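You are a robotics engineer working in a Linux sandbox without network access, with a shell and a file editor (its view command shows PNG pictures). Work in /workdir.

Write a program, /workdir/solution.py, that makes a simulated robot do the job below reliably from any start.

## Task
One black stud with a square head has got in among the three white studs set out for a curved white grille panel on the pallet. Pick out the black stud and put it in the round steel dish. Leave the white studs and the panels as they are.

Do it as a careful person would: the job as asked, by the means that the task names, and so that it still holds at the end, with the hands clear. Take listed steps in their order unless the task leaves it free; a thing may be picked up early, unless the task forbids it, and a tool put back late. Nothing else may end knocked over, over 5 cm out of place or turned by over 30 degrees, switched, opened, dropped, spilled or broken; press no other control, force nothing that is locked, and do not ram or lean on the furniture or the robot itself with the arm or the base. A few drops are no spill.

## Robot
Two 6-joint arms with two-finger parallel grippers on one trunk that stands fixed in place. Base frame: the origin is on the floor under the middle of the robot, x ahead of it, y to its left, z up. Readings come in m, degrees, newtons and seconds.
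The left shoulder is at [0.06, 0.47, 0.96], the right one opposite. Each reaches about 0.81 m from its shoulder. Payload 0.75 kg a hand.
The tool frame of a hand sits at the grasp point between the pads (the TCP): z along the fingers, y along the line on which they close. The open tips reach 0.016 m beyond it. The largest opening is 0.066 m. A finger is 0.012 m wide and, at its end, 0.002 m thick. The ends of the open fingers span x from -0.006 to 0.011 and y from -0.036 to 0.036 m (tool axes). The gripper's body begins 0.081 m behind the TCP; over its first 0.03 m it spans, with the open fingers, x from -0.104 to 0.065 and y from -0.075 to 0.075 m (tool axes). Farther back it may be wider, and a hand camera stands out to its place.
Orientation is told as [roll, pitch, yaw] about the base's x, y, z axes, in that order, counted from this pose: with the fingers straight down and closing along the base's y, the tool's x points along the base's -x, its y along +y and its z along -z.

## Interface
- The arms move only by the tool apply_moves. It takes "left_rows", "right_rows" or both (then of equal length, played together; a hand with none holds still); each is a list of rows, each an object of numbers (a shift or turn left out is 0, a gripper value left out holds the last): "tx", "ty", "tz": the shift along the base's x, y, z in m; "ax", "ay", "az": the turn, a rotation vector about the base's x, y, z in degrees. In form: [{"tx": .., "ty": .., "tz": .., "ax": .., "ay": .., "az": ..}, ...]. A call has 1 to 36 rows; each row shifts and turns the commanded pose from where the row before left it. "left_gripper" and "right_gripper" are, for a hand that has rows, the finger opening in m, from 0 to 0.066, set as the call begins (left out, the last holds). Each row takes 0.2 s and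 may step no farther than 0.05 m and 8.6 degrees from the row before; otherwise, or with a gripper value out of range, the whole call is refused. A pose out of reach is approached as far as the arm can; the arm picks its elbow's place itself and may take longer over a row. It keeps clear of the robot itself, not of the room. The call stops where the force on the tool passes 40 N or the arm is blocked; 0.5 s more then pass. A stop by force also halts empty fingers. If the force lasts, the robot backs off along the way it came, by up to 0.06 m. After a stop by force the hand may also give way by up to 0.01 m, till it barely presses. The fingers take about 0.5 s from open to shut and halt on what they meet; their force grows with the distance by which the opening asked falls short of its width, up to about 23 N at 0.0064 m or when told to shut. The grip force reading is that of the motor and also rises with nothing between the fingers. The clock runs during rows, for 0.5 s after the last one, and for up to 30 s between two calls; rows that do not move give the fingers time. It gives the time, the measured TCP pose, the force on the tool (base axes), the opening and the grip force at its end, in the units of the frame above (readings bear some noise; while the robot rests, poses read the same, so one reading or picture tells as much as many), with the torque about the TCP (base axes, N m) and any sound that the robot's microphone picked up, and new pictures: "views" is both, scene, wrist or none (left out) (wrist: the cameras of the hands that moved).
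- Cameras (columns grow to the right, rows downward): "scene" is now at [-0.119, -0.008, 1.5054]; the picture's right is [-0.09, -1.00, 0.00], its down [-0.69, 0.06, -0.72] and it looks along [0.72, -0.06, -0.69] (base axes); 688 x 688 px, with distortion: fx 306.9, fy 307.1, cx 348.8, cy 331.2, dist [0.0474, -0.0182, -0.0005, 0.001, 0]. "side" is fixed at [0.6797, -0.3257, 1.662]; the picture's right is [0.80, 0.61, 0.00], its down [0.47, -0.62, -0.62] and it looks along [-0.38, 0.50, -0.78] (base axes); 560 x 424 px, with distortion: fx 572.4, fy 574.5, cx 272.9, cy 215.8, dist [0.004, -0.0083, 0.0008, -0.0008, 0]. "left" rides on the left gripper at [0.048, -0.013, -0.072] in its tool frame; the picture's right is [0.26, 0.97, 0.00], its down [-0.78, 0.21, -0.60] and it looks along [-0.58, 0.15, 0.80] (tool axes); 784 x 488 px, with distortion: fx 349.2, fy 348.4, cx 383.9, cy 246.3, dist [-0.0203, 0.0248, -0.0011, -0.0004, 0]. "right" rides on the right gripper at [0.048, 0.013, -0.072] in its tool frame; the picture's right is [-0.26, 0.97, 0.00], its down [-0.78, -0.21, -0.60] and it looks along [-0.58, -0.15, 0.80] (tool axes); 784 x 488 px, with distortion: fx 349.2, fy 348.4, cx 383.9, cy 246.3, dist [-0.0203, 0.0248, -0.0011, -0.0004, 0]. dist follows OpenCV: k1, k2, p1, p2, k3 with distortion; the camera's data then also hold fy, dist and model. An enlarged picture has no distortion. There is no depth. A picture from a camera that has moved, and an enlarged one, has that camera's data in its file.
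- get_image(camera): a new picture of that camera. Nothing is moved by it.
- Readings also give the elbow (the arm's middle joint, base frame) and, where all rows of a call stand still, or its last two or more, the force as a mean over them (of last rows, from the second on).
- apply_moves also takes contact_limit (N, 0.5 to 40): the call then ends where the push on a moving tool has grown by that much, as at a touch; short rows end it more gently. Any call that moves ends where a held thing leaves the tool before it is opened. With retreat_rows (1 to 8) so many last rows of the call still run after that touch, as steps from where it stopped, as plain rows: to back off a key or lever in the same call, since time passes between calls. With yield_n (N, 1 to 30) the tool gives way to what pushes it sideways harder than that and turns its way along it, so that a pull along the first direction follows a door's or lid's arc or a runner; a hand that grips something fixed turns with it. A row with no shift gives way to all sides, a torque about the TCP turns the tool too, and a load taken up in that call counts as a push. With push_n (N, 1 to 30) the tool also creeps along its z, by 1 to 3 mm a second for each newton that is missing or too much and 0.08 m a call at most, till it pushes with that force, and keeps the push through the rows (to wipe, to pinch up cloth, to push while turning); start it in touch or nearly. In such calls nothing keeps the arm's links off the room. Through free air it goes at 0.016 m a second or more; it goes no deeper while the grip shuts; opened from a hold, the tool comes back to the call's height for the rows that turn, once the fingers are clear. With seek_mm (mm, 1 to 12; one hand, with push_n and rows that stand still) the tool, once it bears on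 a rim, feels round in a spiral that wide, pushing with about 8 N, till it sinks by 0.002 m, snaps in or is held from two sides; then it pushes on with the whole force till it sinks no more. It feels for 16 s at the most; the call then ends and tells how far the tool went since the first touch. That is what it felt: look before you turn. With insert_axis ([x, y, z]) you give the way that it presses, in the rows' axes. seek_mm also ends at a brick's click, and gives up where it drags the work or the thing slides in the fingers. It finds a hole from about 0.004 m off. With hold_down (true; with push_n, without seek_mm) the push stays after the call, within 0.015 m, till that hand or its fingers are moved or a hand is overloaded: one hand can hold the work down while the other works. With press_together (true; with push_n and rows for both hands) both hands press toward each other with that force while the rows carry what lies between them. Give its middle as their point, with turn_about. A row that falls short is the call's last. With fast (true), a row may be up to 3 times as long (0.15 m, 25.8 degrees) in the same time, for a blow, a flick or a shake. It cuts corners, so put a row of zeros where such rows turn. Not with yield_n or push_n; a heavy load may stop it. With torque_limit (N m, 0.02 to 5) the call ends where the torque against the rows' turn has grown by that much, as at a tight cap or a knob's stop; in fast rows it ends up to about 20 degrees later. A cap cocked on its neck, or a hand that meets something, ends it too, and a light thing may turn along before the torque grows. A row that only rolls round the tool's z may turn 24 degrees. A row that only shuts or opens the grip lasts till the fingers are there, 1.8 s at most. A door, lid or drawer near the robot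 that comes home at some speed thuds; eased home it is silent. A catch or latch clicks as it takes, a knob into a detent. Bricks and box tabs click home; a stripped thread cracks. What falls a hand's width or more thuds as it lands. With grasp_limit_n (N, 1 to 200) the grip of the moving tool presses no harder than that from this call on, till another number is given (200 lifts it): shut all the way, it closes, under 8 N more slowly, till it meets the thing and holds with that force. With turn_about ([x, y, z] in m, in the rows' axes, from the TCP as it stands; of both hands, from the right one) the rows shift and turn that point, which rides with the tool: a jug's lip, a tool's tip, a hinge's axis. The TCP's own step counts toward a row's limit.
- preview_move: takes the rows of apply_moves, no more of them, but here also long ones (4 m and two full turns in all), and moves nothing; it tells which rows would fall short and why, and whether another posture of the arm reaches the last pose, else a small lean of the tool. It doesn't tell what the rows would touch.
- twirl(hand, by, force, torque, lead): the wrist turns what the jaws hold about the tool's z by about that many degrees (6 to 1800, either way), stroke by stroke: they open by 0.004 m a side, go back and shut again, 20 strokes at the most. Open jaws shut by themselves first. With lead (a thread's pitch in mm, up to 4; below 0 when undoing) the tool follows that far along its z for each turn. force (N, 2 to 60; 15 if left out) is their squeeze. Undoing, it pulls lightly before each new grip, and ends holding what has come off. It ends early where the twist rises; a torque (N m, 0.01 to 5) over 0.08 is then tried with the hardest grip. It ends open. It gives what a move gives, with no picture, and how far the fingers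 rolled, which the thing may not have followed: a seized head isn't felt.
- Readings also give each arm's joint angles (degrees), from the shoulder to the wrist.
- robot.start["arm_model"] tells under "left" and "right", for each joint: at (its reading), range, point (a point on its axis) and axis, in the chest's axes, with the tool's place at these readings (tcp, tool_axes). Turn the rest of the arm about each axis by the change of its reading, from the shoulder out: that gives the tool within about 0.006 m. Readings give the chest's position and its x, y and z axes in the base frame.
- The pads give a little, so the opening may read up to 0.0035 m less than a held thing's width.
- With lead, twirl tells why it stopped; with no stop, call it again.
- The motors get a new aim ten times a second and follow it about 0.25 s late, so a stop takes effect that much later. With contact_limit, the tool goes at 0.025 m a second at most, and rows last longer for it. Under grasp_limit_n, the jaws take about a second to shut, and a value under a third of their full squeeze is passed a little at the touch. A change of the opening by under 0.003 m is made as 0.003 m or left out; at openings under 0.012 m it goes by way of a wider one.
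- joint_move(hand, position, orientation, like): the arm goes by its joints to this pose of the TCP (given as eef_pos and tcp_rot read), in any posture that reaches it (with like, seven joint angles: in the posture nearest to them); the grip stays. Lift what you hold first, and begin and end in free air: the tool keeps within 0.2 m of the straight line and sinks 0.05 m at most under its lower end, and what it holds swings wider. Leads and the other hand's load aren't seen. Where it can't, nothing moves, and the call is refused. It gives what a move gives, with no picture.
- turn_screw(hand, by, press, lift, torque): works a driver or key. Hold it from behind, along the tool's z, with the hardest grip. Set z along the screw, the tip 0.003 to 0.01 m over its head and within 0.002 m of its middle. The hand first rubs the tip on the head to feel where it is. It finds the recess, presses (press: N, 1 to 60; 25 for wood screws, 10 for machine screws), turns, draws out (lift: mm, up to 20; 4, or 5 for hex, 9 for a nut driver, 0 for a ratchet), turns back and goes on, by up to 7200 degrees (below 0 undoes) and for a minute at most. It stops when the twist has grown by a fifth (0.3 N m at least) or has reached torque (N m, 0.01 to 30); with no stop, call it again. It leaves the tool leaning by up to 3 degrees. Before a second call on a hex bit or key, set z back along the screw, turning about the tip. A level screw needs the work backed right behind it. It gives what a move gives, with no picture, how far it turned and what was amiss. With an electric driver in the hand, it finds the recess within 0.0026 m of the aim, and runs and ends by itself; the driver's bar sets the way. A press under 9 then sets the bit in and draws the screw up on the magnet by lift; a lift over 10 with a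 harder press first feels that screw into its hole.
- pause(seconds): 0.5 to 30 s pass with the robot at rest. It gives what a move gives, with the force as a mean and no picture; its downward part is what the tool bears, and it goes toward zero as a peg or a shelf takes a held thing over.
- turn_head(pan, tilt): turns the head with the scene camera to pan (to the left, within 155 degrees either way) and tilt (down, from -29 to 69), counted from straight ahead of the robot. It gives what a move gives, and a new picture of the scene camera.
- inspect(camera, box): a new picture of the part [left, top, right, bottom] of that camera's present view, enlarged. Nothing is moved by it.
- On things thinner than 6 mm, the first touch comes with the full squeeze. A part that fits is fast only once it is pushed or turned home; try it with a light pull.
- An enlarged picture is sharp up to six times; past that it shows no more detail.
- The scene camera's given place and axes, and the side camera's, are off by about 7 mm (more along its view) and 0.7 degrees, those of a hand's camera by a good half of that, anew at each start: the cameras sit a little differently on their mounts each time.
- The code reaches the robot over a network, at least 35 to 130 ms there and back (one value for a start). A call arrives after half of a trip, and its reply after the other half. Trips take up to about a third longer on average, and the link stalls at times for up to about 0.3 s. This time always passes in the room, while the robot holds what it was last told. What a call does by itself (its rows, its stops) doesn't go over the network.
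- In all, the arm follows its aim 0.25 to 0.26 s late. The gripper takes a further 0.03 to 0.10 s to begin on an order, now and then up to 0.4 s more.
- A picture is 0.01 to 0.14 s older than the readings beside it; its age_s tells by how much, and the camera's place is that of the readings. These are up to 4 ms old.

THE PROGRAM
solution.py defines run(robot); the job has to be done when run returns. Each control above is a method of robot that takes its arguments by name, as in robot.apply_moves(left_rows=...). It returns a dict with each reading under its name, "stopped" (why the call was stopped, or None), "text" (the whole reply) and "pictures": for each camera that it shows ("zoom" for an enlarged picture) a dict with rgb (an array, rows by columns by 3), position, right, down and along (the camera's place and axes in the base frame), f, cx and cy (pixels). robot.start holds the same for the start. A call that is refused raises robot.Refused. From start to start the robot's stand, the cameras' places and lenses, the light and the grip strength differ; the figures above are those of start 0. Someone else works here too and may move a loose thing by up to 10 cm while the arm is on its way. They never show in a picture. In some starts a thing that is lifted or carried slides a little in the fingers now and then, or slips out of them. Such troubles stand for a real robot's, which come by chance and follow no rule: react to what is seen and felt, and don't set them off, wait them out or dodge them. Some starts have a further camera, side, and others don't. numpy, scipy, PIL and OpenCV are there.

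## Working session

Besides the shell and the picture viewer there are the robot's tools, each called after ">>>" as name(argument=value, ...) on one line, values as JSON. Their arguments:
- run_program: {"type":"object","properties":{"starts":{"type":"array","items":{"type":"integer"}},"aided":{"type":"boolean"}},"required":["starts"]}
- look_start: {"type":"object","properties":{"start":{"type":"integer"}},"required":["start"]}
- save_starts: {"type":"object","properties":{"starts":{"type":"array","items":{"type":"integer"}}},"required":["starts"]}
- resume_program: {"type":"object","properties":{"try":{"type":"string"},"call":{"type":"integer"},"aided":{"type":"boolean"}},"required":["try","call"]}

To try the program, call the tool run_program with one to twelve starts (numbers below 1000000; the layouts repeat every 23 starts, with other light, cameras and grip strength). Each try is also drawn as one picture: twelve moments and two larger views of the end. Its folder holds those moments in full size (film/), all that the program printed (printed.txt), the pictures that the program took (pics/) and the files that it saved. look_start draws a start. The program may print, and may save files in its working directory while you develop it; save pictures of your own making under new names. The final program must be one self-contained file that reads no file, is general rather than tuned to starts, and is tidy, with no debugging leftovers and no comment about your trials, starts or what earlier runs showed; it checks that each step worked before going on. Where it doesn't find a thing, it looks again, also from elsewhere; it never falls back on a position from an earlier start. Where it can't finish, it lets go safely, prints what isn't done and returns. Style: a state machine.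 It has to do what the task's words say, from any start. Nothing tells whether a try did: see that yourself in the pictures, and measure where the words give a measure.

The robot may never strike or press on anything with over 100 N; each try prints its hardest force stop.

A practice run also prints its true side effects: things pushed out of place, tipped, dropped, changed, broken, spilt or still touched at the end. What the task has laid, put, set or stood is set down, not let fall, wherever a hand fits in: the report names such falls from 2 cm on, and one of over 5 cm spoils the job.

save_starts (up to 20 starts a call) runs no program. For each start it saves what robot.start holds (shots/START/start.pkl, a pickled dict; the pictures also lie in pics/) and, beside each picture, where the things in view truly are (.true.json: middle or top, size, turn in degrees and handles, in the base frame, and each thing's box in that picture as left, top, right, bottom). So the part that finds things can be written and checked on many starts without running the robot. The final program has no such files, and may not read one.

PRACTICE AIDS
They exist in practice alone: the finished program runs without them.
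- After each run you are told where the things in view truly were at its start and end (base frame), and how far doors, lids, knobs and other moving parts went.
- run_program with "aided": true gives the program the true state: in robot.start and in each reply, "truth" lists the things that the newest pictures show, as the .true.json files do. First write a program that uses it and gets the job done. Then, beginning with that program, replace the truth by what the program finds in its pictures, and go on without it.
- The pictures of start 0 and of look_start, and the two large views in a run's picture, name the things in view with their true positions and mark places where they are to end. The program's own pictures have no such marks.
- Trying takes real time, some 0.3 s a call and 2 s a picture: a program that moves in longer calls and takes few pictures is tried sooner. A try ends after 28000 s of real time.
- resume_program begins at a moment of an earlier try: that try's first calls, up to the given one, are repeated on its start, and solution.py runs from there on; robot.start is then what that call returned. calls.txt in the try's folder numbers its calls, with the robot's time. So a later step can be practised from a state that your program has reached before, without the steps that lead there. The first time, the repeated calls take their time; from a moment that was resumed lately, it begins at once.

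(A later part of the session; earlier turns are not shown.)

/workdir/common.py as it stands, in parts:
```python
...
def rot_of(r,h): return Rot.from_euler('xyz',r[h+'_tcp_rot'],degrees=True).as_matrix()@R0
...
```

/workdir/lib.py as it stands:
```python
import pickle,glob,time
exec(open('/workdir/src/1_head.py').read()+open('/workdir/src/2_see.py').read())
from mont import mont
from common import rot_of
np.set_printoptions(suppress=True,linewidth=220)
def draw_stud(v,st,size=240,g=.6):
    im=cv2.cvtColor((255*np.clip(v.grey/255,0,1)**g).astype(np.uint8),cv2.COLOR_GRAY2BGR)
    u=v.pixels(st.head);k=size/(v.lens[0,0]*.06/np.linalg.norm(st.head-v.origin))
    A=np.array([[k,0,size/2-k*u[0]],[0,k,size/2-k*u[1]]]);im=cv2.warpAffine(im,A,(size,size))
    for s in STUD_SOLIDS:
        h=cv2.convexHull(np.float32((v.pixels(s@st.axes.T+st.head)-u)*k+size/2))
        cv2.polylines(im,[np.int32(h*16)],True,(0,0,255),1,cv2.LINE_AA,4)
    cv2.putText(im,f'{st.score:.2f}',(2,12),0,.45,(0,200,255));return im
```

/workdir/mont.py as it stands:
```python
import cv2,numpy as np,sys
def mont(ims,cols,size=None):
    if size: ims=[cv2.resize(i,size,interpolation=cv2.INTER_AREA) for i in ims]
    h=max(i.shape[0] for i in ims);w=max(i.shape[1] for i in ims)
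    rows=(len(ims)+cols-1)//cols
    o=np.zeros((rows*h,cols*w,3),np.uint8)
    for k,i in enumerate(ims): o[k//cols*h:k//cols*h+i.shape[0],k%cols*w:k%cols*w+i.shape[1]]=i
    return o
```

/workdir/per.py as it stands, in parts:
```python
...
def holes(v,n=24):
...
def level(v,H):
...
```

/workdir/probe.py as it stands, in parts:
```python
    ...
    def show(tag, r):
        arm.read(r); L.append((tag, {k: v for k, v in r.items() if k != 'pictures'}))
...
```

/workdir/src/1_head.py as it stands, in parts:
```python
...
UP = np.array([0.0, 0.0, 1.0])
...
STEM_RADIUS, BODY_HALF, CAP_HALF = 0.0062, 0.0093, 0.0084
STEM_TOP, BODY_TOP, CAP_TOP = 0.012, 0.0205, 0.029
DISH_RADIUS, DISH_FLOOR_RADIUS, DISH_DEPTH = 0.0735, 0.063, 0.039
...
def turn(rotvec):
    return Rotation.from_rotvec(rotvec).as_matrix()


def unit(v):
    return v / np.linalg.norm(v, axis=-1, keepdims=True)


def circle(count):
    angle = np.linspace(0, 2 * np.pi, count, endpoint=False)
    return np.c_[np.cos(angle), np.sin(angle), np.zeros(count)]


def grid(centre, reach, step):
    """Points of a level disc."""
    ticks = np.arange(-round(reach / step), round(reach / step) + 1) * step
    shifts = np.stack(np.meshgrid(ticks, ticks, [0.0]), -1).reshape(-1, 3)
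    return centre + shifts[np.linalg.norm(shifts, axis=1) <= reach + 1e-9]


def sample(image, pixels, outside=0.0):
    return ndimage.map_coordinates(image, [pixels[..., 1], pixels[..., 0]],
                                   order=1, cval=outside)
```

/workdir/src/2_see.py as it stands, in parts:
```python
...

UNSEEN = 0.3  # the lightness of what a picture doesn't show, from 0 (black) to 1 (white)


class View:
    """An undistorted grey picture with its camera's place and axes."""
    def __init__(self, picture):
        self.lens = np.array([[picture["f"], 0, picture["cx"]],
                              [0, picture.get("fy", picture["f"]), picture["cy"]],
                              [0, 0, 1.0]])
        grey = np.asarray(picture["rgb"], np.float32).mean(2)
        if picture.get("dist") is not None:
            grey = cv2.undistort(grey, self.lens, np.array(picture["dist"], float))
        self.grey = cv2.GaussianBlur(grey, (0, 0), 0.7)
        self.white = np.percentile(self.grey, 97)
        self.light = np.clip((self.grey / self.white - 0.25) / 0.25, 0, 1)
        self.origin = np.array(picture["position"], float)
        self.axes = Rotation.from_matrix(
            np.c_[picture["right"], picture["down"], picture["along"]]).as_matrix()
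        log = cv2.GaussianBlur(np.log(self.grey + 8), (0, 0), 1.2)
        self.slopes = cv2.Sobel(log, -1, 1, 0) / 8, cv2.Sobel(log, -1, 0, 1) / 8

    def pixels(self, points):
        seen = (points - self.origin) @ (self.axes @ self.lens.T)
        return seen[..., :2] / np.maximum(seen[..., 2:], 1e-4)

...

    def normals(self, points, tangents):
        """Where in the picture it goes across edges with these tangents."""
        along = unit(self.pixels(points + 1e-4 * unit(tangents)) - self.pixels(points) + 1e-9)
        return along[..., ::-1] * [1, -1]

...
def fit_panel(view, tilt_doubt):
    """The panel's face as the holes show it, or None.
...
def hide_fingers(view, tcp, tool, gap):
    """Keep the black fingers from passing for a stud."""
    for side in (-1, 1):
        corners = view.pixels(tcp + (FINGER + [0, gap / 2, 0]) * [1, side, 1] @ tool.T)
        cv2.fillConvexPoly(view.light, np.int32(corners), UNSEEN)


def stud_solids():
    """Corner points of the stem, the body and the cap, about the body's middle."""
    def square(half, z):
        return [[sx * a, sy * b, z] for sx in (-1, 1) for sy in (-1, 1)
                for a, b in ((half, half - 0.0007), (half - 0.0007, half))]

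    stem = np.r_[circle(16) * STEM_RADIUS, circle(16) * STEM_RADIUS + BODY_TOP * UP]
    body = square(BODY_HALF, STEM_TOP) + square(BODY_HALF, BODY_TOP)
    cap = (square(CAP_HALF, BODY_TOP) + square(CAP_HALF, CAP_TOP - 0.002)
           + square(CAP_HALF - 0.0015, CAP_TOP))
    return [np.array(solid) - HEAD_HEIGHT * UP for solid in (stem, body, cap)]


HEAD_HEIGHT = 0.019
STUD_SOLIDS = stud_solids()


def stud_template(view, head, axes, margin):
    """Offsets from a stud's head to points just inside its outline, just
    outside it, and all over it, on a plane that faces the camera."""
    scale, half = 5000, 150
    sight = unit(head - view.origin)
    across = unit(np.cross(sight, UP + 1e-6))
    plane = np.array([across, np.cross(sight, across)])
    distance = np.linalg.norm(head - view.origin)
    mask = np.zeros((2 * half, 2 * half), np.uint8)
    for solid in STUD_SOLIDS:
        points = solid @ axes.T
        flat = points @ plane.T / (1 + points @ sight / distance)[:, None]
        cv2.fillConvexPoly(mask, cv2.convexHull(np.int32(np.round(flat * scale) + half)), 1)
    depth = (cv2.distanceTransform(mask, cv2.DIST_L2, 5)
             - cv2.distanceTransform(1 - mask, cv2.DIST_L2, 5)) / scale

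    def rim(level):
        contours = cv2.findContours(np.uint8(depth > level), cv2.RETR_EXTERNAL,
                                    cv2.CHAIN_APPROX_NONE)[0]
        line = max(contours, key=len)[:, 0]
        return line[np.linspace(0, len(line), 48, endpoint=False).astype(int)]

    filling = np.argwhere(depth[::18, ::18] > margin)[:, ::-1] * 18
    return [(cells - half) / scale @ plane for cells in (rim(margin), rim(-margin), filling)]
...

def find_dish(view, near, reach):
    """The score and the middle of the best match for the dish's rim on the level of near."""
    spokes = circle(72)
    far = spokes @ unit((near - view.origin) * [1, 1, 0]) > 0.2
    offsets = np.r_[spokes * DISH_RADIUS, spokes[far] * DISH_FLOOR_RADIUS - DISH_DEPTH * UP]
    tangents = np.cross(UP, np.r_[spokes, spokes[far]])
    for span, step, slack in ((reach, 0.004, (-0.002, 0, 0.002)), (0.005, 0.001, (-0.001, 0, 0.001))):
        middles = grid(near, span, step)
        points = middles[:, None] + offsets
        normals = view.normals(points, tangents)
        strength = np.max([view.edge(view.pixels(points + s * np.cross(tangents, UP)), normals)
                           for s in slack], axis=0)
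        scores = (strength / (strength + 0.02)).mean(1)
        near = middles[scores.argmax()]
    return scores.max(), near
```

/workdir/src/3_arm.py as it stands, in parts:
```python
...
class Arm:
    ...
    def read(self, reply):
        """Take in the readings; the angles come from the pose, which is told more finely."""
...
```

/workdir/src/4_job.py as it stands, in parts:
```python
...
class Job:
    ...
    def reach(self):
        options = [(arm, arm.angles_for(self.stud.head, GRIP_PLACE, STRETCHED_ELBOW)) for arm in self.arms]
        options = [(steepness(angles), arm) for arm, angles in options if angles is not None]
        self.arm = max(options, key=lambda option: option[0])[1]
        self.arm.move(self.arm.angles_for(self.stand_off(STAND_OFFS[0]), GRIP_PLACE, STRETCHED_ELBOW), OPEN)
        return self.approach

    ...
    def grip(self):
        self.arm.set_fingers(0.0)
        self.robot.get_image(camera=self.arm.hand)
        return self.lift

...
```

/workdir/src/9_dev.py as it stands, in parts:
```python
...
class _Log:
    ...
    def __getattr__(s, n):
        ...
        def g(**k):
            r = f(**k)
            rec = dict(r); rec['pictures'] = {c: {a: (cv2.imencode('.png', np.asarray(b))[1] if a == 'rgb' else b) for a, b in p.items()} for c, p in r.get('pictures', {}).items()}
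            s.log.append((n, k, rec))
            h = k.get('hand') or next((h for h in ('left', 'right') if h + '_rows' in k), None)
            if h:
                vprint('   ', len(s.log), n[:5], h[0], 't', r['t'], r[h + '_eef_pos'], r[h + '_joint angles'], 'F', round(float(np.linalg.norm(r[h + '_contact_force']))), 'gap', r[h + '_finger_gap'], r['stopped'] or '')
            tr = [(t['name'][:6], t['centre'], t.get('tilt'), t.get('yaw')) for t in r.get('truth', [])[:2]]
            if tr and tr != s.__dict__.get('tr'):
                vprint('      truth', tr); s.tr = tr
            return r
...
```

View /workdir/m1.png

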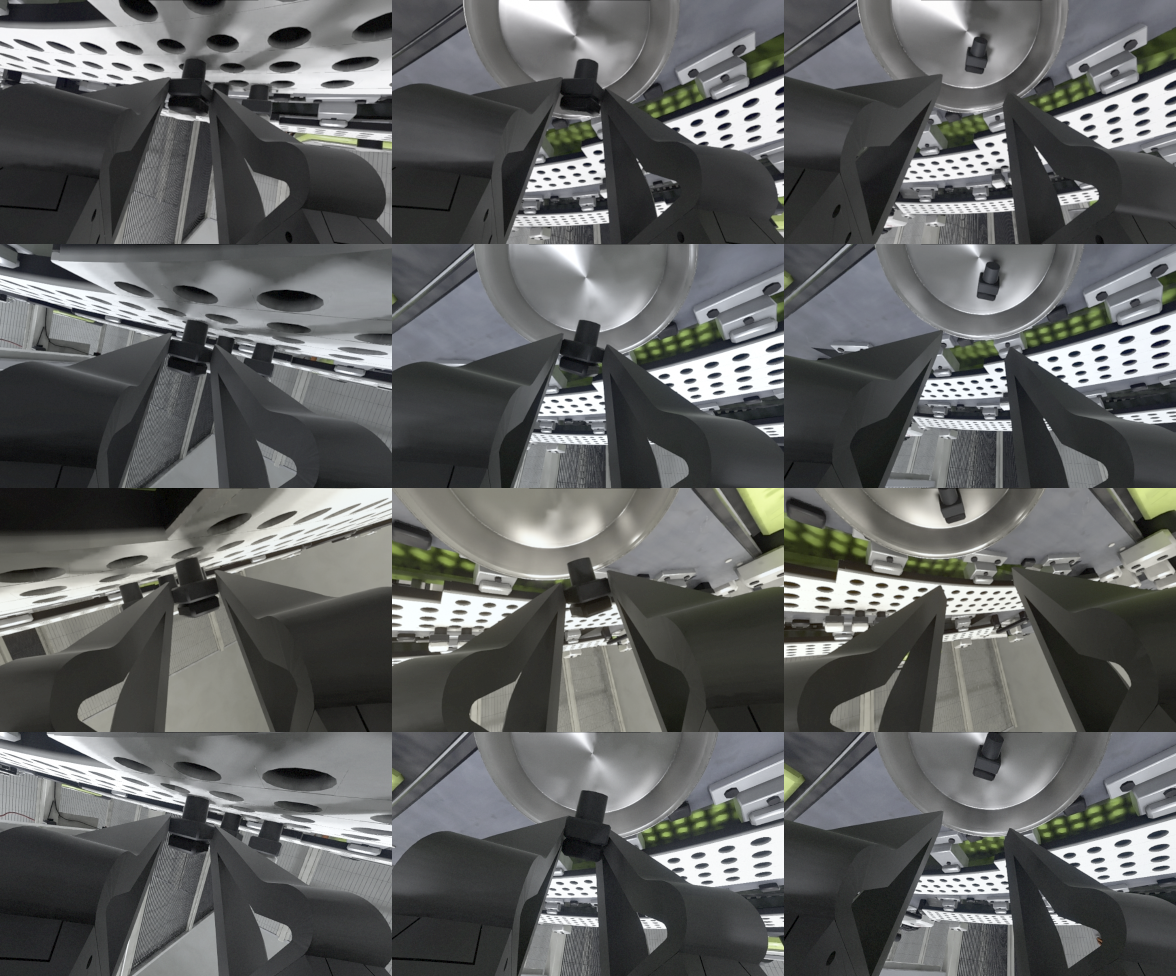

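```bash
cd /workdir && python3 - <<'E'
s=open('src/2_see.py').read()
a=s.index("def stud_solids():");b=s.index("def find_dish(")
s=s[:a]+'''def stud_solids():
    """Corner points of the stem, the body and the cap, about the head's middle."""
    def square(half, z):
        return [[sx * a, sy * b, z] for sx in (-1, 1) for sy in (-1, 1)
                for a, b in ((half, half - 0.0007), (half - 0.0007, half))]

    stem = np.r_[circle(16) * STEM_RADIUS, circle(16) * STEM_RADIUS + STEM_TOP * UP]
    body = square(BODY_HALF, STEM_TOP) + square(BODY_HALF, BODY_TOP)
    cap = (square(CAP_HALF, BODY_TOP) + square(CAP_HALF, CAP_TOP - 0.002)
           + square(CAP_HALF - 0.0015, CAP_TOP))
    return [np.array(solid) - HEAD_MIDDLE * UP for solid in (stem, body, cap)]


STEM, BODY, CAP = stud_solids()

# The ways a stud can rest: its head's height, its tilt, the turn after which it
# looks the same, and the parts that show.
Rest = namedtuple("Rest", "name height tilt period solids")
STANDING = Rest("standing", HEAD_MIDDLE, 0, 90, (STEM, BODY, CAP))
LYING = Rest("lying", BODY_HALF, 90, 360, (STEM, BODY, CAP))
UPSIDE_DOWN = Rest("upside down", CAP_TOP - HEAD_MIDDLE, 180, 90, (STEM, BODY, CAP))
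IN_A_HOLE = Rest("in a hole", HEAD_MIDDLE - STEM_TOP, 0, 90, (BODY, CAP))

Stud = namedtuple("Stud", "score head rest yaw")


def stud_axes(rest, yaw):
    return Rotation.from_euler("yz", [rest.tilt, yaw], degrees=True).as_matrix()


def facing(view, point):
    """Two directions across the line of sight to a point, and that line."""
    sight = unit(point - view.origin)
    across = unit(np.cross(sight, UP + 1e-6))
    return np.array([across, np.cross(sight, across), sight])


def silhouette(view, head, solids, margin):
    """Offsets from a stud's head to points just inside the outline of these solids,
    just outside it, and all over it, on a plane that faces the camera."""
    scale, half = 4000, 110
    frame = facing(view, head)
    mask = np.zeros((2 * half, 2 * half), np.uint8)
    for solid in solids:
        seen = solid @ frame.T
        flat = seen[:, :2] / (1 + seen[:, 2:] / np.linalg.norm(head - view.origin))
        cv2.fillConvexPoly(mask, cv2.convexHull(np.int32(np.round(flat * scale) + half)), 1)
    depth = (cv2.distanceTransform(mask, cv2.DIST_L2, 5)
             - cv2.distanceTransform(1 - mask, cv2.DIST_L2, 5)) / scale

    def rim(level):
        contours = cv2.findContours(np.uint8(depth > level), cv2.RETR_EXTERNAL,
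                                    cv2.CHAIN_APPROX_NONE)[0]
        line = max(contours, key=len)[:, 0]
        return line[np.linspace(0, len(line), 48, endpoint=False).astype(int)]

    filling = np.argwhere(depth[::14, ::14] > margin)[:, ::-1] * 14
    return [(cells - half) / scale @ frame[:2] for cells in (rim(margin), rim(-margin), filling)]


def best_match(view, heads, rest, yaws, margin):
    """The place and yaw among these at which a black stud fits the picture best."""
    studs = []
    for yaw in yaws:
        solids = [solid @ stud_axes(rest, yaw).T for solid in rest.solids]
        inner, outer, filling = (view.lightness(heads[:, None] + offsets).mean(1)
                                 for offsets in silhouette(view, heads.mean(0), solids, margin))
        scores = outer - 1.5 * inner - 3 * filling
        studs.append(Stud(scores.max(), heads[scores.argmax()], rest, yaw))
    return max(studs, key=lambda stud: stud.score)


def refine(view, stud, plane, reach):
    """Shift a match within a plane, and turn it, till it fits best."""
    for span, step, twist, margin in ((reach, 0.001, 8, 0.001), (0.0012, 0.0003, 3, 0.0005)):
        heads = stud.head + grid(np.zeros(3), span, step) @ plane
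        stud = best_match(view, heads, stud.rest, stud.yaw + twist * np.arange(-2, 3), margin)
    return best_match(view, stud.head[None], stud.rest, [stud.yaw], 0.0013)


def find_studs(view, near, reach):
    """Matches for an all-black stud that rests on the level of near, the best first."""
    core = 0.0055 * np.r_[np.eye(3), -np.eye(3)]
    rough = []
    for rest in (STANDING, LYING, UPSIDE_DOWN, IN_A_HOLE):
        heads = grid(near + rest.height * UP, reach, 0.002)
        heads = heads[view.lightness(heads[:, None] + core).mean(1) < 0.15]
        around = 0.019 * circle(12) @ facing(view, near)
        heads = heads[view.lightness(heads[:, None] + around).mean(1) > 0.25]
        tiles = np.unique(np.round((heads - near) / 0.05), axis=0, return_inverse=True)[1].ravel()
        rough += [best_match(view, heads[tiles == tile], rest, np.arange(0, rest.period, 22.5), 0.0015)
                  for tile in np.unique(tiles)]
    rough.sort(key=lambda stud: -stud.score)
    return sorted((refine(view, stud, np.eye(3), 0.004) for stud in rough[:8]),
                  key=lambda stud: -stud.score)


def track_stud(view, stud):
    """The stud's place, corrected across the line of sight."""
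    return refine(view, stud, facing(view, stud.head), 0.012)


'''+s[b:]
s=s.replace('''    def normals(self, points''','''    def lightness(self, points):
        return sample(self.light, self.pixels(points), UNSEEN)

    def normals(self, points''')
open('src/2_see.py','w').write(s)
h=open('src/1_head.py').read().replace("STEM_TOP, BODY_TOP, CAP_TOP = 0.012, 0.0205, 0.029","STEM_TOP, HEAD_MIDDLE, BODY_TOP, CAP_TOP = 0.012, 0.019, 0.0205, 0.029")
open('src/1_head.py','w').write(h)
l=open('lib.py').read().replace("for s in STUD_SOLIDS:","for s in st.rest.solids:").replace("s@st.axes.T","s@stud_axes(st.rest,st.yaw).T").replace("f'{st.score:.2f}'","f'{st.score:.2f} {st.rest.name} {st.yaw:.0f}'")
l+='''
def pic(r):
    p=dict(list(r['pictures'].values())[0])
    if p['rgb'].ndim<3: p['rgb']=cv2.imdecode(p['rgb'],1)
    return p
def load(d): return pickle.load(open(f'/workdir/runs/{d}/log.pkl','rb'))
'''
open('lib.py','w').write(l)
E
cat > b7.py <<'E'
from lib import *
import os
ims=[]
for d in sorted(glob.glob('runs/009*')+glob.glob('runs/010*')):
    log=load(d[5:]);r=log[3][2];v=View(pic(r));S=np.array(r['truth'][0]['centre'])
    P=fit_panel(v,.003);v.axes=P.tilt@v.axes;z=v.origin[2]-P.drop;t=time.time()
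    ss=find_studs(v,np.r_[.7,0,z],.3);far=[s for s in ss if np.linalg.norm(s.head-ss[0].head)>.035]
    g=lambda p:sample(v.grey,v.pixels(np.array(p))).mean()/v.white
    print(d[5:],round(z,4),[(round(float(s.score),2),s.rest.name[:4]) for s in ss[:3]],'far',[(round(float(s.score),2),s.rest.name[:4],(s.head-S).round(2)[:2].tolist()) for s in far[:1]],round(time.time()-t,1),'white',round(v.white),'stud',round(g(ss[0].head+grid(np.zeros(3),.005,.002)),2),'pallet',round(g(ss[0].head+[.16,.08,-.06]+grid(np.zeros(3),.005,.002)),2))
    if far: ims.append(draw_stud(v,far[0],200))
log=load('009_start3')
for i in (8,11):
    v=View(pic(log[i][2]));P=fit_panel(v,.1);v.axes=P.tilt@v.axes;z=v.origin[2]-P.drop
    ss=find_studs(v,np.r_[.61,-.02,z],.1);print([(round(float(s.score),2),s.rest.name[:4],s.yaw,s.head.round(3).tolist()) for s in ss[:5]]);ims+=[draw_stud(v,s,200) for s in ss[:2]]
cv2.imwrite('m1.png',mont(ims,6))
E
python3 b7.py
```

```text
009_start3 0.9638 [(0.51, 'stan'), (0.45, 'lyin'), (0.41, 'stan')] far [(0.41, 'stan', [-0.11, 0.01])] 4.4 white 200 stud 0.07 pallet 0.3
010_start0 0.9878 [(0.55, 'stan'), (0.48, 'lyin'), (0.45, 'stan')] far [(0.45, 'stan', [-0.12, -0.0])] 4.2 white 241 stud 0.1 pallet 0.32
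010_start1 0.9404 [(0.5, 'stan'), (0.41, 'upsi'), (0.4, 'lyin')] far [(0.36, 'stan', [0.15, -0.03])] 4.3 white 241 stud 0.08 pallet 0.31
010_start10 0.961 [(0.53, 'stan'), (0.42, 'upsi'), (0.4, 'in a')] far [(0.4, 'stan', [0.13, -0.15])] 4.3 white 227 stud 0.08 pallet 0.31
010_start11 0.9696 [(0.52, 'stan'), (0.47, 'lyin'), (0.39, 'stan')] far [(0.39, 'stan', [-0.11, 0.0])] 4.2 white 216 stud 0.08 pallet 0.31
010_start12 0.9547 [(0.58, 'stan'), (0.49, 'lyin'), (0.44, 'stan')] far [(0.44, 'stan', [-0.1, -0.01])] 4.2 white 231 stud 0.1 pallet 0.32
010_start2 0.9578 [(0.5, 'stan'), (0.44, 'lyin'), (0.39, 'in a')] far [(0.37, 'stan', [-0.11, -0.0])] 3.6 white 213 stud 0.09 pallet 0.3
010_start4 0.9703 [(0.52, 'stan'), (0.46, 'upsi'), (0.38, 'in a')] far [(0.38, 'stan', [-0.11, -0.03])] 3.5 white 240 stud 0.09 pallet 0.32
010_start5 0.9777 [(0.56, 'stan'), (0.47, 'lyin'), (0.43, 'stan')] far [(0.43, 'stan', [0.11, -0.16])] 4.0 white 236 stud 0.09 pallet 0.31
010_start6 0.9558 [(0.5, 'stan'), (0.42, 'lyin'), (0.4, 'upsi')] far [(0.4, 'in a', [-0.08, -0.07])] 3.8 white 217 stud 0.1 pallet 0.3
010_start7 0.9536 [(0.56, 'stan'), (0.56, 'stan'), (0.47, 'upsi')] far [(0.43, 'lyin', [-0.07, -0.07])] 4.3 white 255 stud 0.12 pallet 0.37
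010_start8 0.959 [(0.49, 'stan'), (0.42, 'upsi'), (0.42, 'lyin')] far [(0.38, 'stan', [0.14, -0.14])] 3.9 white 243 stud 0.08 pallet 0.31
010_start9 0.9652 [(0.52, 'stan'), (0.46, 'lyin'), (0.42, 'in a')] far [(0.42, 'in a', [-0.09, -0.07])] 4.1 white 238 stud 0.1 pallet 0.32
[(0.6, 'stan', np.float64(3.0), [0.613, 0.001, 0.977]), (0.38, 'lyin', np.float64(169.0), [0.624, -0.009, 0.968]), (0.35, 'in a', np.float64(73.5), [0.626, -0.012, 0.965]), (0.34, 'in a', np.float64(-5.0), [0.556, -0.031, 0.965]), (0.29, 'in a', np.float64(-5.0), [0.643, -0.082, 0.965])]
[(0.5, 'lyin', np.float64(265.0), [0.605, -0.079, 0.966]), (0.39, 'in a', np.float64(8.0), [0.607, -0.082, 0.964]), (0.35, 'lyin', np.float64(318.0), [0.644, -0.068, 0.966]), (0.32, 'upsi', np.float64(13.0), [0.604, -0.077, 0.967]), (0.3, 'in a', np.float64(-2.0), [0.643, -0.072, 0.964])]
```

View /workdir/m1.png

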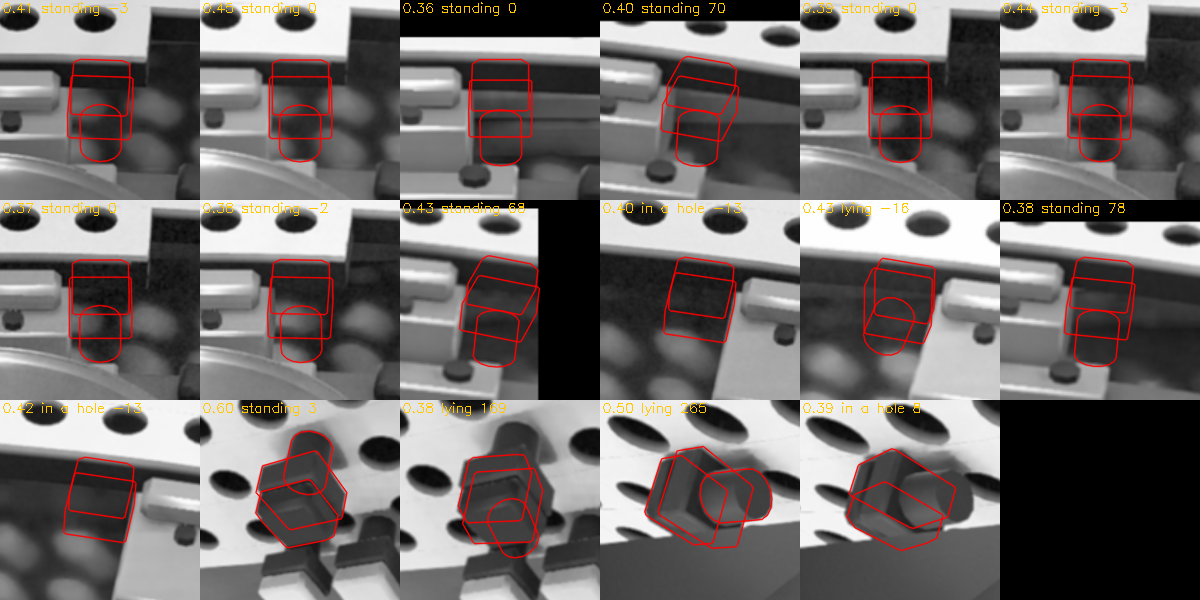

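```bash
cd /workdir && python3 - <<'E'
s=open('src/2_see.py').read()
s=s.replace('''UNSEEN = 0.3  # the lightness of what a picture doesn't show, from 0 (black) to 1 (white)


''','')
s=s.replace('''        self.light = np.clip((self.grey / self.white - 0.25) / 0.25, 0, 1)
''','''        self.backdrop = self.white
''')
s=s.replace('''    def lightness(self, points):
        return sample(self.light, self.pixels(points), UNSEEN)
''','''    def tone(self, points):
        """0 where it is as black as the stud, 1 where as light as what the stud rests on."""
        black = 0.1 * self.white
        return (sample(self.grey, self.pixels(points), np.nan) - black) / (self.backdrop - black)

    def not_black(self, points):
        return np.nan_to_num(np.clip((self.tone(points) - 0.12) / 0.3, 0, 1), nan=0.3).mean(-1)

    def light(self, points):
        return np.nan_to_num(np.clip((self.tone(points) - 0.45) / 0.25, 0, 1), nan=0.3).mean(-1)
''')
s=s.replace("cv2.fillConvexPoly(view.light, np.int32(corners), UNSEEN)","cv2.fillConvexPoly(view.grey, np.int32(corners), np.nan)")
s=s.replace('''        inner, outer, filling = (view.lightness(heads[:, None] + offsets).mean(1)
                                 for offsets in silhouette(view, heads.mean(0), solids, margin))
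        scores = outer - 1.5 * inner - 3 * filling
''','''        inner, outer, filling = (heads[:, None] + offsets
                                 for offsets in silhouette(view, heads.mean(0), solids, margin))
        scores = view.light(outer) - 1.5 * view.not_black(inner) - 3 * view.not_black(filling)
''')
s=s.replace("view.lightness(heads[:, None] + core).mean(1) < 0.15","view.not_black(heads[:, None] + core) < 0.2").replace("view.lightness(heads[:, None] + around).mean(1) > 0.25","view.light(heads[:, None] + around) > 0.25")
open('src/2_see.py','w').write(s)
l=open('lib.py').read().replace("np.clip(v.grey/255,0,1)","np.clip(np.nan_to_num(v.grey,nan=128)/255,0,1)")
open('lib.py','w').write(l)
E
cat > b7.py <<'E'
from lib import *
import os
ims=[]
def rep(v,ss):
    far=[s for s in ss if np.linalg.norm(s.head-ss[0].head)>.035]
    oth=[s for s in ss if s.rest is not ss[0].rest]
    if far and far[0].score>.3: ims.append(draw_stud(v,far[0],200))
    return f"{ss[0].score:.2f} {ss[0].rest.name[:2]}{ss[0].yaw:3.0f} ({oth[0].score if oth else 0:.2f}|{far[0].score if far else 0:.2f})"
for d in sorted(glob.glob('runs/009*')+glob.glob('runs/010*')):
    log=load(d[5:]);r=log[3][2];v=View(pic(r));S=np.array(r['truth'][0]['centre'])
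    P=fit_panel(v,.003);v.axes=P.tilt@v.axes;z=v.origin[2]-P.drop;t=time.time()
    o=[rep(v,find_studs(v,np.r_[.7,0,z],.3))]
    h='left' if 'left_rows' in log[6][1] else 'right'
    for i in (8,11,14):
        if i>=len(log):continue
        r=log[i-1][2];v=View(pic(log[i][2]));P=fit_panel(v,.1)
        if P is None:o.append('none');continue
        hide_fingers(v,np.array(r[h+'_eef_pos']),rot_of(r,h),.039)
        v.axes=P.tilt@v.axes;z=v.origin[2]-P.drop
        ss=find_studs(v,np.r_[S[:2],z],.09);o.append(rep(v,ss))
        if ss[0].score<.35:ims.append(draw_stud(v,ss[0],200))
    print(d[5:].ljust(12),'   '.join(o),round(time.time()-t))
cv2.imwrite('m1.png',mont(ims[:18],6))
E
python3 b7.py
```

```text
Traceback (most recent call last):
  File "/workdir/b7.py", line 18, in <module>
    hide_fingers(v,np.array(r[h+'_eef_pos']),rot_of(r,h),.039)
                            ~^^^^^^^^^^^^^^
KeyError: 'left_eef_pos'
```

```bash
cd /workdir && sed -i 's/r=log\[i-1\]\[2\]/r=log[i-2][2]/' b7.py && python3 b7.py
```

```text
009_start3   0.26 st  3 (0.25|0.17)   0.40 st  0 (0.32|0.18)   0.41 ly265 (0.29|-0.16) 4
010_start0   0.36 st  0 (0.32|0.28)   0.33 st  3 (0.29|-0.11)   0.27 st  2 (0.20|0.10)   0.25 st 14 (0.23|0.04) 4
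010_start1   0.22 ly172 (0.20|0.18)   0.29 st -3 (0.27|0.07)   0.26 in 12 (0.25|0.00)   0.23 in -5 (0.22|0.00) 5
010_start10  0.30 in -5 (0.23|0.23)   0.26 in 23 (0.26|-0.31)   0.26 st -6 (0.23|0.03)   0.26 st -3 (0.24|0.04) 5
010_start11  0.29 ly -5 (0.27|0.21)   0.37 st  6 (0.33|0.02)   0.29 st  3 (0.25|0.13)   0.35 st  0 (0.20|0.20) 6
010_start12  0.32 st -3 (0.29|0.23)   0.36 st 14 (0.29|0.00)   0.31 st  0 (0.30|0.11)   0.25 in 40 (0.24|0.00) 5
010_start2   0.30 in -5 (0.26|0.21)   0.32 in  8 (0.31|0.00)   0.23 st -5 (0.22|0.06)   0.33 st  6 (0.17|0.17) 5
010_start4   0.27 ly  2 (0.27|0.27)   0.32 st -6 (0.32|-0.31)   0.24 st -5 (0.22|-0.10)   0.23 in 14 (0.19|0.00) 4
010_start5   0.27 st -3 (0.26|0.21)   0.27 st 14 (0.26|-0.01)   0.25 ly196 (0.25|0.00)   0.32 st 82 (0.18|0.18) 6
010_start6   0.32 in -5 (0.25|0.23)   0.34 st  0 (0.29|0.07)   0.30 st  3 (0.23|-0.02)   0.25 st  2 (0.23|0.04) 5
010_start7   0.34 ly  3 (0.28|0.17)   0.38 st  6 (0.34|0.00)   0.30 st  0 (0.29|0.00)   0.25 ly 16 (0.23|0.10) 6
010_start8   0.30 in  0 (0.30|0.20)   0.33 in  6 (0.32|0.00)   0.25 st  0 (0.23|0.09)   0.40 st  3 (0.35|0.35) 5
010_start9   0.31 st -3 (0.29|0.25)   0.34 st -3 (0.30|0.12)   0.34 st  6 (0.32|0.05)   0.35 st 14 (0.34|0.13) 5
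```

```bash
cd /workdir && python3 - <<'E'
s=open('src/2_see.py').read()
a=s.index("    def tone(self");b=s.index("    def normals(self")
s=s[:a]+'''    def lightness(self, points):
        """The mean over rows of points: 0 for the stud's black, 1 for what it may rest on."""
        black = 0.1 * self.white
        tone = (sample(self.grey, self.pixels(points), np.nan) - black) / (self.backdrop - black)
        return np.nan_to_num(np.clip((tone - 0.17) / 0.28, 0, 1), nan=0.3).mean(-1)

'''+s[b:]
s=s.replace("view.not_black(","view.lightness(").replace("view.light(","view.lightness(")
s=s.replace('''        inner, outer, filling = (heads[:, None] + offsets
                                 for offsets in silhouette(view, heads.mean(0), solids, margin))
        scores = view.lightness(outer) - 1.5 * view.lightness(inner) - 3 * view.lightness(filling)
''','''        offsets = silhouette(view, heads.mean(0), solids, margin)
        inner, outer, filling = (view.lightness(heads[:, None] + part) for part in offsets)
        girth = np.linalg.norm(np.diff(offsets[1], axis=0), axis=1).sum()
        scores = (outer - 1.5 * inner - 3 * filling) * girth / 0.1
''')
s=s.replace('''def find_studs(view, near, reach):
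    """Matches for an all-black stud that rests on the level of near, the best first."""''','''def over_panel(points, holes):
    """Which of the points lie over the panel that has these holes."""
    gaps = np.linalg.norm(points[:, None, :2] - holes[:, :2], axis=2)
    hulls = [cv2.convexHull(np.float32(holes[row < 0.07, :2])) if (row < 0.07).sum() > 2 else None
             for row in gaps]
    return np.array([hull is not None and cv2.pointPolygonTest(hull, point[:2].tolist(), True) > -0.014
                     for hull, point in zip(hulls, points)], bool)


def find_studs(view, near, reach, allowed=None):
    """Matches for an all-black stud that rests on the level of near, the best first."""''')
s=s.replace("        tiles = np.unique(","        if allowed:\n            heads = heads[allowed(heads)]\n        tiles = np.unique(")
open('src/2_see.py','w').write(s)
E
sed -i 's/find_studs(v,np.r_\[.7,0,z\],.3)/find_studs(v,np.r_[.7,0,z],.3,lambda p:over_panel(p,P.holes+v.origin))/' b7.py; python3 b7.py
```

```text
009_start3   0.48 st  0 (0.41|0.00)   0.58 st  0 (0.35|0.29)   0.48 ly265 (0.37|0.08) 4
010_start0   0.51 st  0 (0.43|-0.56)   0.55 st  2 (0.33|0.08)   0.50 st  6 (0.28|0.25)   0.41 st  6 (0.27|0.27) 5
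010_start1   0.49 st  0 (0.41|0.00)   0.52 st  6 (0.34|0.29)   0.39 st  0 (0.32|0.13)   0.40 st -5 (0.26|0.20) 4
010_start10  0.51 st  0 (0.41|0.00)   0.47 st  5 (0.37|0.18)   0.46 st -2 (0.31|0.19)   0.39 st  0 (0.33|0.24) 5
010_start11  0.50 st  0 (0.41|0.00)   0.49 st  0 (0.36|0.14)   0.43 st  4 (0.23|0.18)   0.62 st 20 (0.35|0.35) 5
010_start12  0.55 st  0 (0.42|0.00)   0.61 st  6 (0.31|0.24)   0.47 st  5 (0.33|0.29)   0.43 st 11 (0.35|0.35) 5
010_start2   0.49 st  0 (0.41|0.00)   0.51 st -6 (0.37|0.25)   0.38 st  8 (0.33|0.33)   0.65 st  6 (0.27|0.27) 5
010_start4   0.53 st -3 (0.46|0.00)   0.51 st -5 (0.37|0.11)   0.43 st -5 (0.31|0.19)   0.44 st  3 (0.27|0.21) 4
010_start5   0.53 st  0 (0.42|0.28)   0.47 st 11 (0.32|0.23)   0.43 st 11 (0.32|0.31)   0.62 st 70 (0.26|0.26) 5
010_start6   0.49 st  0 (0.38|0.00)   0.46 st  3 (0.33|0.21)   0.47 st  6 (0.27|0.19)   0.33 st  3 (0.26|0.25) 5
010_start7   0.55 st  3 (0.45|0.00)   0.55 st  5 (0.33|0.16)   0.44 st  0 (0.36|0.19)   0.42 st  0 (0.28|0.28) 4
010_start8   0.47 st  0 (0.42|0.00)   0.53 st  3 (0.35|0.07)   0.53 st  3 (0.36|0.36)   0.69 st -6 (0.43|0.43) 5
010_start9   0.49 st  0 (0.40|-0.49)   0.52 st  3 (0.29|0.24)   0.54 st  6 (0.30|0.21)   0.49 st 11 (0.32|0.22) 5
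```

```bash
cd /workdir && cat > src/3_arm.py <<'E'


# ---------------------------------------------------------------- moving

WAIST, SHOULDER, ELBOW, ROLL, PITCH, TWIST = range(6)
REAL_JOINTS = [0, 1, 3, 4, 5, 6]
TOOL_DOWN = np.diag([-1.0, 1.0, -1.0])
PARKED = np.radians([10, -10, 45, 0, 100, 0])
STRETCHED_ELBOW = np.radians(27)
STEEPEST = np.radians(82)
SINKING = np.array([0, 1, 0.1, 0, 0, 0]) / 0.7  # joint turns that lower the hand, per metre


class Stopped(Exception):
    """A move ended early."""


def heading_of(tool):
    """The level direction in which the fingers lean."""
    return unit(np.cross(tool[:, 1], UP))


def steepness(tool):
    """How far the fingers point below the level."""
    return np.arctan2(-tool[2, 2], tool[:, 2] @ heading_of(tool))


class Arm:
    """One arm, moved by its joints so that their sag and friction can be allowed for."""

    def __init__(self, robot, hand):
        self.robot, self.hand = robot, hand
        model, chest = robot.start["arm_model"][hand], np.array(robot.start["chest position"])
        self.zero = np.radians(model["at"])[REAL_JOINTS]
        self.limits = np.radians(model["range"])[REAL_JOINTS]
        self.pivots = np.array(model["point"])[REAL_JOINTS] + chest
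        self.hinges = unit(np.array(model["axis"])[REAL_JOINTS])
        self.home = (model["tcp"] + chest,
                     Rotation.from_matrix(np.transpose(model["tool_axes"])).as_matrix())
        # Command less reading after a move each way; kept up to date as the arm works.
        self.lag = {"down": np.radians([0, -0.5, -0.5, 0, -0.2, 0]),
                    "up": np.radians([0, -3.3, 0, 0, -0.4, 0])}
        self.way = "up"
        self.read(robot.start)
        self.command = self.angles

    def pose(self, angles):
        tcp, tool = self.home
        turns = turn(self.hinges * (angles - self.zero)[:, None])
        for rotation, pivot in zip(turns[::-1], self.pivots[::-1]):
            tcp, tool = pivot + rotation @ (tcp - pivot), rotation @ tool
        return tcp, tool

    def read(self, reply):
        """Take in the readings; the angles come from the pose, which is told more finely."""
        self.tcp = np.array(reply[self.hand + "_eef_pos"])
        self.tool = Rotation.from_euler(
            "xyz", reply[self.hand + "_tcp_rot"], degrees=True).as_matrix() @ TOOL_DOWN
        self.gap = reply[self.hand + "_finger_gap"]
        told = np.radians(reply[self.hand + "_joint angles"])[REAL_JOINTS]

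        def errors(angles):
            tcp, tool = self.pose(angles)
            return np.r_[(tcp - self.tcp) / 0.2, (tool - self.tool).ravel(), (angles - told) / 5]

        self.angles = least_squares(errors, told, method="lm").x

    def bearing(self, point):
        return unit((point - self.pivots[SHOULDER]) * [1, 1, 0])

    def angles_for(self, point, place, heading, elbow=None):
        """Angles that put a place of the tool at a point, or None if it is out of reach.

        The fingers close level, lean toward the heading, and stand as steeply as the
        reach allows. With no elbow angle to aim for, it turns a little with the shoulder.
        """
        across = np.cross(UP, heading)

        def errors(angles):
            tcp, tool = self.pose(angles)
            wish = elbow or self.angles[ELBOW] + 0.1 * (angles - self.angles)[SHOULDER]
            return np.r_[(tcp + tool @ place - point) * 1000, (tool[:, 1] - across) * 100,
                         angles[ELBOW] - wish, 10 * max(steepness(tool) - STEEPEST, 0)]

        guess = np.radians([40, 45, 35, 0, 70, 0])
        fit = least_squares(errors, guess, bounds=self.limits.T, max_nfev=60)
        if np.linalg.norm(fit.fun[:6]) < 1 and fit.x[ELBOW] > np.radians(20):
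            return fit.x
        return None

    def move(self, goal, learn=True):
        """Go to these angles.

        Near full stretch, the friction of a shoulder and an elbow that turn against
        each other reads as a large force. So they take turns, the raising one first.
        """
        step = (goal - self.angles)[[SHOULDER, ELBOW]]
        if step.min() < -0.04 and step.max() > 0.04:
            via = self.angles.copy()
            via[[SHOULDER, ELBOW]] += np.minimum(step, 0)
            self.way = "up"
            self.drive(via + self.lag["up"])
            step = np.maximum(step, 0)
        sinking = step @ [1, 0.6]
        if abs(sinking) > 0.004:
            self.way = "down" if sinking > 0 else "up"
        self.drive(goal + self.lag[self.way])
        lag = self.command - self.angles
        if learn and np.abs(lag - self.lag[self.way]).max() < np.radians(2.5):
            self.lag[self.way] = lag

    def rise(self, height):
        self.move(self.angles - height * SINKING)

    def park(self):
        """Go to the side, out of the head camera's way."""
        self.move(PARKED, learn=False)

    def drive(self, command):
        tcp, tool = self.pose(command)
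        orientation = Rotation.from_matrix(tool @ TOOL_DOWN).as_euler("xyz", degrees=True)
        reply = self.robot.joint_move(hand=self.hand, position=tcp.tolist(),
                                      orientation=orientation.tolist(),
                                      like=np.insert(np.degrees(command), 2, 0).tolist())
        self.command = command
        self.finish(reply)

    def set_fingers(self, opening):
        self.finish(self.robot.apply_moves(**{self.hand + "_rows": [{"tz": 0.0}] * 3,
                                              self.hand + "_gripper": float(opening)}))

    def finish(self, reply):
        self.read(reply)
        if reply["stopped"]:
            raise Stopped(reply["stopped"])
E
python3 - <<'E'
s=open('/workdir/src/2_see.py').read()
s=s.replace('''def track_stud(view, stud):
    """The stud's place, corrected across the line of sight."""
    return refine(view, stud, facing(view, stud.head), 0.012)
''','''def find_white_studs(view, near, reach):
    """The feet of the studs with a white cap over a black body and stem."""
    right, _, sight = facing(view, near)
    axes = 1e-3 * np.array([-unit(sight * [1, 1, 0]), right, UP])
    cap = np.array([(x, y, z) for x, z in ((0, 29), (8, 26)) for y in (-5, 0, 5)]) @ axes
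    black = np.array([(9, y, z) for y in (-7, 0, 7) for z in (14, 18)]
                     + [(6, y, z) for y in (-3, 3) for z in (2, 5)]) @ axes
    face = np.array([(4, -9, 0), (4, 9, 0), (8, -7, 0), (8, 7, 0), (10, 0, 0)]) @ axes
    feet = grid(near, reach, 0.0015)
    scores = (view.lightness(feet[:, None] + cap) + view.lightness(feet[:, None] + face)
              - 3 * view.lightness(feet[:, None] + black))
    found = []
    while scores.max() > 1.2:
        found.append(feet[scores.argmax()])
        scores[np.linalg.norm(feet - found[-1], axis=1) < 0.016] = 0
    return np.reshape(found, (-1, 3))
''')
s=s.replace('''def stud_axes(rest, yaw):
    return Rotation.from_euler("yz", [rest.tilt, yaw], degrees=True).as_matrix()
''','''def posed_solids(rest, yaw):
    axes = Rotation.from_euler("yz", [rest.tilt, yaw], degrees=True).as_matrix()
    return [solid @ axes.T for solid in rest.solids]
''').replace('''        solids = [solid @ stud_axes(rest, yaw).T for solid in rest.solids]
        offsets = silhouette(view, heads.mean(0), solids, margin)''','''        offsets = silhouette(view, heads.mean(0), posed_solids(rest, yaw), margin)''')
open('/workdir/src/2_see.py','w').write(s)
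l=open('/workdir/lib.py').read().replace("for s in st.rest.solids:","for s in posed_solids(st.rest,st.yaw):").replace("s@stud_axes(st.rest,st.yaw).T","s")
open('/workdir/lib.py','w').write(l)
E
cat > src/35_plan.py <<'E'


# ---------------------------------------------------------------- choosing a grip

GRIP_PLACE = np.array([0.003, 0.0, 0.006])  # where in the tool frame the stud's head is held
LOWEST_GRIP = 0.0135  # the height of that place at which the fingertips just clear the ground
FINGER_ROOM = 0.007

Grip = namedtuple("Grip", "cost arm heading shift opening")


def clearance(tcp, tool, opening, white_studs):
    """The least distance from the open fingers or the hand camera to a white stud."""
    finger = np.array([[4, 2, 16], [12, 9, 0], [16, 17, -20]]) * 1e-3 + [0, opening / 2, 0]
    half = np.r_[finger, [[0.062, 0.025, -0.072]]]
    gaps = (tcp + np.r_[half, half * [1, -1, 1]] @ tool.T)[:, None] - white_studs
    return np.hypot(np.linalg.norm(gaps[..., :2], axis=2) - 0.012,
                    np.maximum(gaps[..., 2] - CAP_TOP, 0)).min(initial=1.0)


def choose_grip(arms, stud, white_studs):
    """The best way to take the stud, or None: steep, square to it, clear of the others."""
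    corners = np.concatenate(posed_solids(stud.rest, stud.yaw))
    grips = []
    for arm in arms:
        for swing in np.arange(-50, 51, 10):
            heading = turn(np.radians(swing) * UP) @ arm.bearing(stud.head)
            across = np.cross(UP, heading)
            low, high = (corners @ across).min(), (corners @ across).max()
            shift = across * (low + high) / 2 + UP * max(LOWEST_GRIP - stud.rest.height, 0)
            opening = high - low + 2 * FINGER_ROOM
            angles = arm.angles_for(stud.head + shift, GRIP_PLACE, heading, STRETCHED_ELBOW)
            if angles is None:
                continue
            tcp, tool = arm.pose(angles)
            steep = np.degrees(steepness(tool))
            skew = abs((np.degrees(np.arctan2(heading[1], heading[0])) - stud.yaw + 90) % 180 - 90)
            if stud.rest is LYING:
                cost = min((skew / 15) ** 2, 4 + ((90 - skew) / 15) ** 2)
            else:
                cost = (min(skew, 90 - skew) / 45) ** 2
            cost += (max(45 - steep, 0) / 10) ** 2 + (swing / 80) ** 2
            cost += (max(0.012 - clearance(tcp, tool, opening, white_studs), 0) / 0.004) ** 2
            if steep > 22:
                grips.append(Grip(cost, arm, heading, shift, opening))
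    return min(grips, key=lambda grip: grip.cost, default=None)
E
cat > b8.py <<'E'
from lib import *
exec(open('src/3_arm.py').read()+open('src/35_plan.py').read())
class R: start=pickle.load(open('shots/2/start.pkl','rb'))
arms=[Arm(R,h) for h in('left','right')]
def show(st,W):
    t=time.time();g=choose_grip(arms,st,W);q=g.arm.angles_for(st.head+g.shift,GRIP_PLACE,g.heading,STRETCHED_ELBOW);p,T=g.arm.pose(q)
    print('   ',st.rest.name,st.yaw,g.arm.hand,'cost %.1f'%g.cost,'head %.0f'%np.degrees(np.arctan2(g.heading[1],g.heading[0])),'el %.0f'%np.degrees(steepness(T)),'open %.3f'%g.opening,'clear %.3f'%clearance(p,T,g.opening,W),np.degrees(q).round(0),round(time.time()-t,1))
for d in sorted(glob.glob('runs/009*')+glob.glob('runs/010*')):
    log=load(d[5:]);r=log[3][2];v=View(pic(r));S=np.array(r['truth'][0]['centre'])
    P=fit_panel(v,.003);v.axes=P.tilt@v.axes;z=v.origin[2]-P.drop
    s=find_studs(v,np.r_[S[:2],z],.05)[0];W=find_white_studs(v,s.head-HEAD_MIDDLE*UP,.15)
    print(d[5:],((W-s.head)[:,:2]*1e3).round().tolist())
for S in ([.613,-.003],[.663,.047],[.663,-.003]):
    W=np.c_[S+np.array([[.038,-.024],[.04,.004],[.041,.032]]),[.96]*3];print(S)
    show(Stud(1,np.r_[S,.979],STANDING,0),W)
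    for yaw in (0,45,90,135): show(Stud(1,np.r_[S,.969]+[0,-.07,0],LYING,yaw),W)
E
python3 b8.py
```

```text
009_start3 [[39.0, -22.0], [42.0, 30.0], [-83.0, 123.0], [-122.0, -72.0], [93.0, -10.0]]
010_start0 [[37.0, -22.0], [40.0, 32.0], [34.0, 3.0], [98.0, -11.0], [-123.0, -69.0]]
010_start1 [[39.0, -22.0], [95.0, -9.0], [40.0, 33.0], [98.0, 8.0]]
010_start10 [[37.0, -22.0], [95.0, -9.0], [43.0, 30.0], [-86.0, 76.0], [99.0, 8.0]]
010_start11 [[93.0, -10.0], [37.0, -21.0], [39.0, 33.0], [98.0, 14.0], [34.0, 3.0], [96.0, -32.0], [-124.0, -70.0], [-86.0, 122.0], [-86.0, 44.0]]
010_start12 [[45.0, 33.0], [42.0, -22.0], [34.0, 3.0], [-68.0, -76.0], [-84.0, 44.0]]
010_start2 [[37.0, -22.0], [39.0, 33.0], [95.0, -10.0], [-86.0, 44.0], [-124.0, -70.0], [34.0, 3.0]]
010_start4 [[37.0, -22.0], [39.0, 32.0], [93.0, -10.0], [-90.0, 120.0], [-89.0, 78.0], [-90.0, 99.0], [-87.0, 56.0], [-78.0, -119.0]]
010_start5 [[37.0, -22.0], [40.0, 32.0], [93.0, -11.0], [-84.0, 123.0], [34.0, 3.0], [-86.0, 45.0], [-126.0, -68.0], [98.0, 12.0], [-86.0, -3.0]]
010_start6 [[37.0, -22.0], [40.0, 32.0]]
010_start7 [[-90.0, 120.0], [45.0, 31.0], [-87.0, 78.0], [37.0, -22.0], [-90.0, 100.0], [-86.0, 54.0], [-84.0, -3.0], [-69.0, -76.0], [-77.0, -122.0]]
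010_start8 [[93.0, -9.0], [37.0, -22.0], [40.0, 33.0], [-84.0, 44.0], [96.0, -33.0], [36.0, 3.0], [-86.0, 123.0]]
010_start9 [[37.0, -22.0], [40.0, 32.0], [34.0, 3.0]]
[0.613, -0.003]
    standing 0 right cost 0.5 head 20 el 40 open 0.037 clear 0.013 [ 45.  56.  27. -24.  52.  32.] 1.0
    lying 0 right cost 0.3 head 6 el 51 open 0.033 clear 0.031 [ 42.  54.  27. -24.  68.  39.] 1.0
    lying 45 right cost 0.0 head 46 el 56 open 0.033 clear 0.044 [ 34.  53.  27.   7.  67. -13.] 1.0
    lying 90 right cost 1.2 head 76 el 45 open 0.035 clear 0.036 [ 26.  55.  27.  35.  69. -54.] 1.0
    lying 135 left cost 3.7 head -44 el 26 open 0.033 clear 0.022 [44. 61. 27. -0. 28. -0.] 1.1
[0.663, 0.047]
    standing 0 left cost 0.7 head -25 el 39 open 0.038 clear 0.015 [ 38.  56.  27. -14.  47.  17.] 1.2
    lying 0 right cost 3.9 head 17 el 29 open 0.036 clear 0.031 [ 43.  58.  30. -37.  39.  44.] 1.1
    lying 45 right cost 1.2 head 47 el 34 open 0.033 clear 0.042 [ 34.  58.  27.  16.  41. -20.] 1.1
    lying 90 right cost 7.6 head 17 el 30 open 0.046 clear 0.031 [ 42.  58.  30. -35.  40.  42.] 1.1
    lying 135 left cost 4.6 head -39 el 24 open 0.033 clear 0.024 [39. 61. 27. -0. 26.  0.] 1.0
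[0.663, -0.003]
    standing 0 right cost 3.1 head 28 el 29 open 0.038 clear 0.011 [ 41.  59.  27. -20.  35.  23.] 1.0
    lying 0 right cost 1.0 head 13 el 41 open 0.035 clear 0.032 [ 39.  56.  27. -24.  53.  32.] 0.9
    lying 45 right cost 0.0 head 43 el 44 open 0.033 clear 0.042 [ 31.  56.  27.  11.  53. -16.] 0.8
    lying 90 right cost 4.2 head 63 el 35 open 0.039 clear 0.039 [ 25.  58.  27.  39.  54. -50.] 0.8
    lying 135 right cost 4.0 head 43 el 44 open 0.043 clear 0.042 [ 30.  56.  27.  12.  52. -16.] 0.7
```

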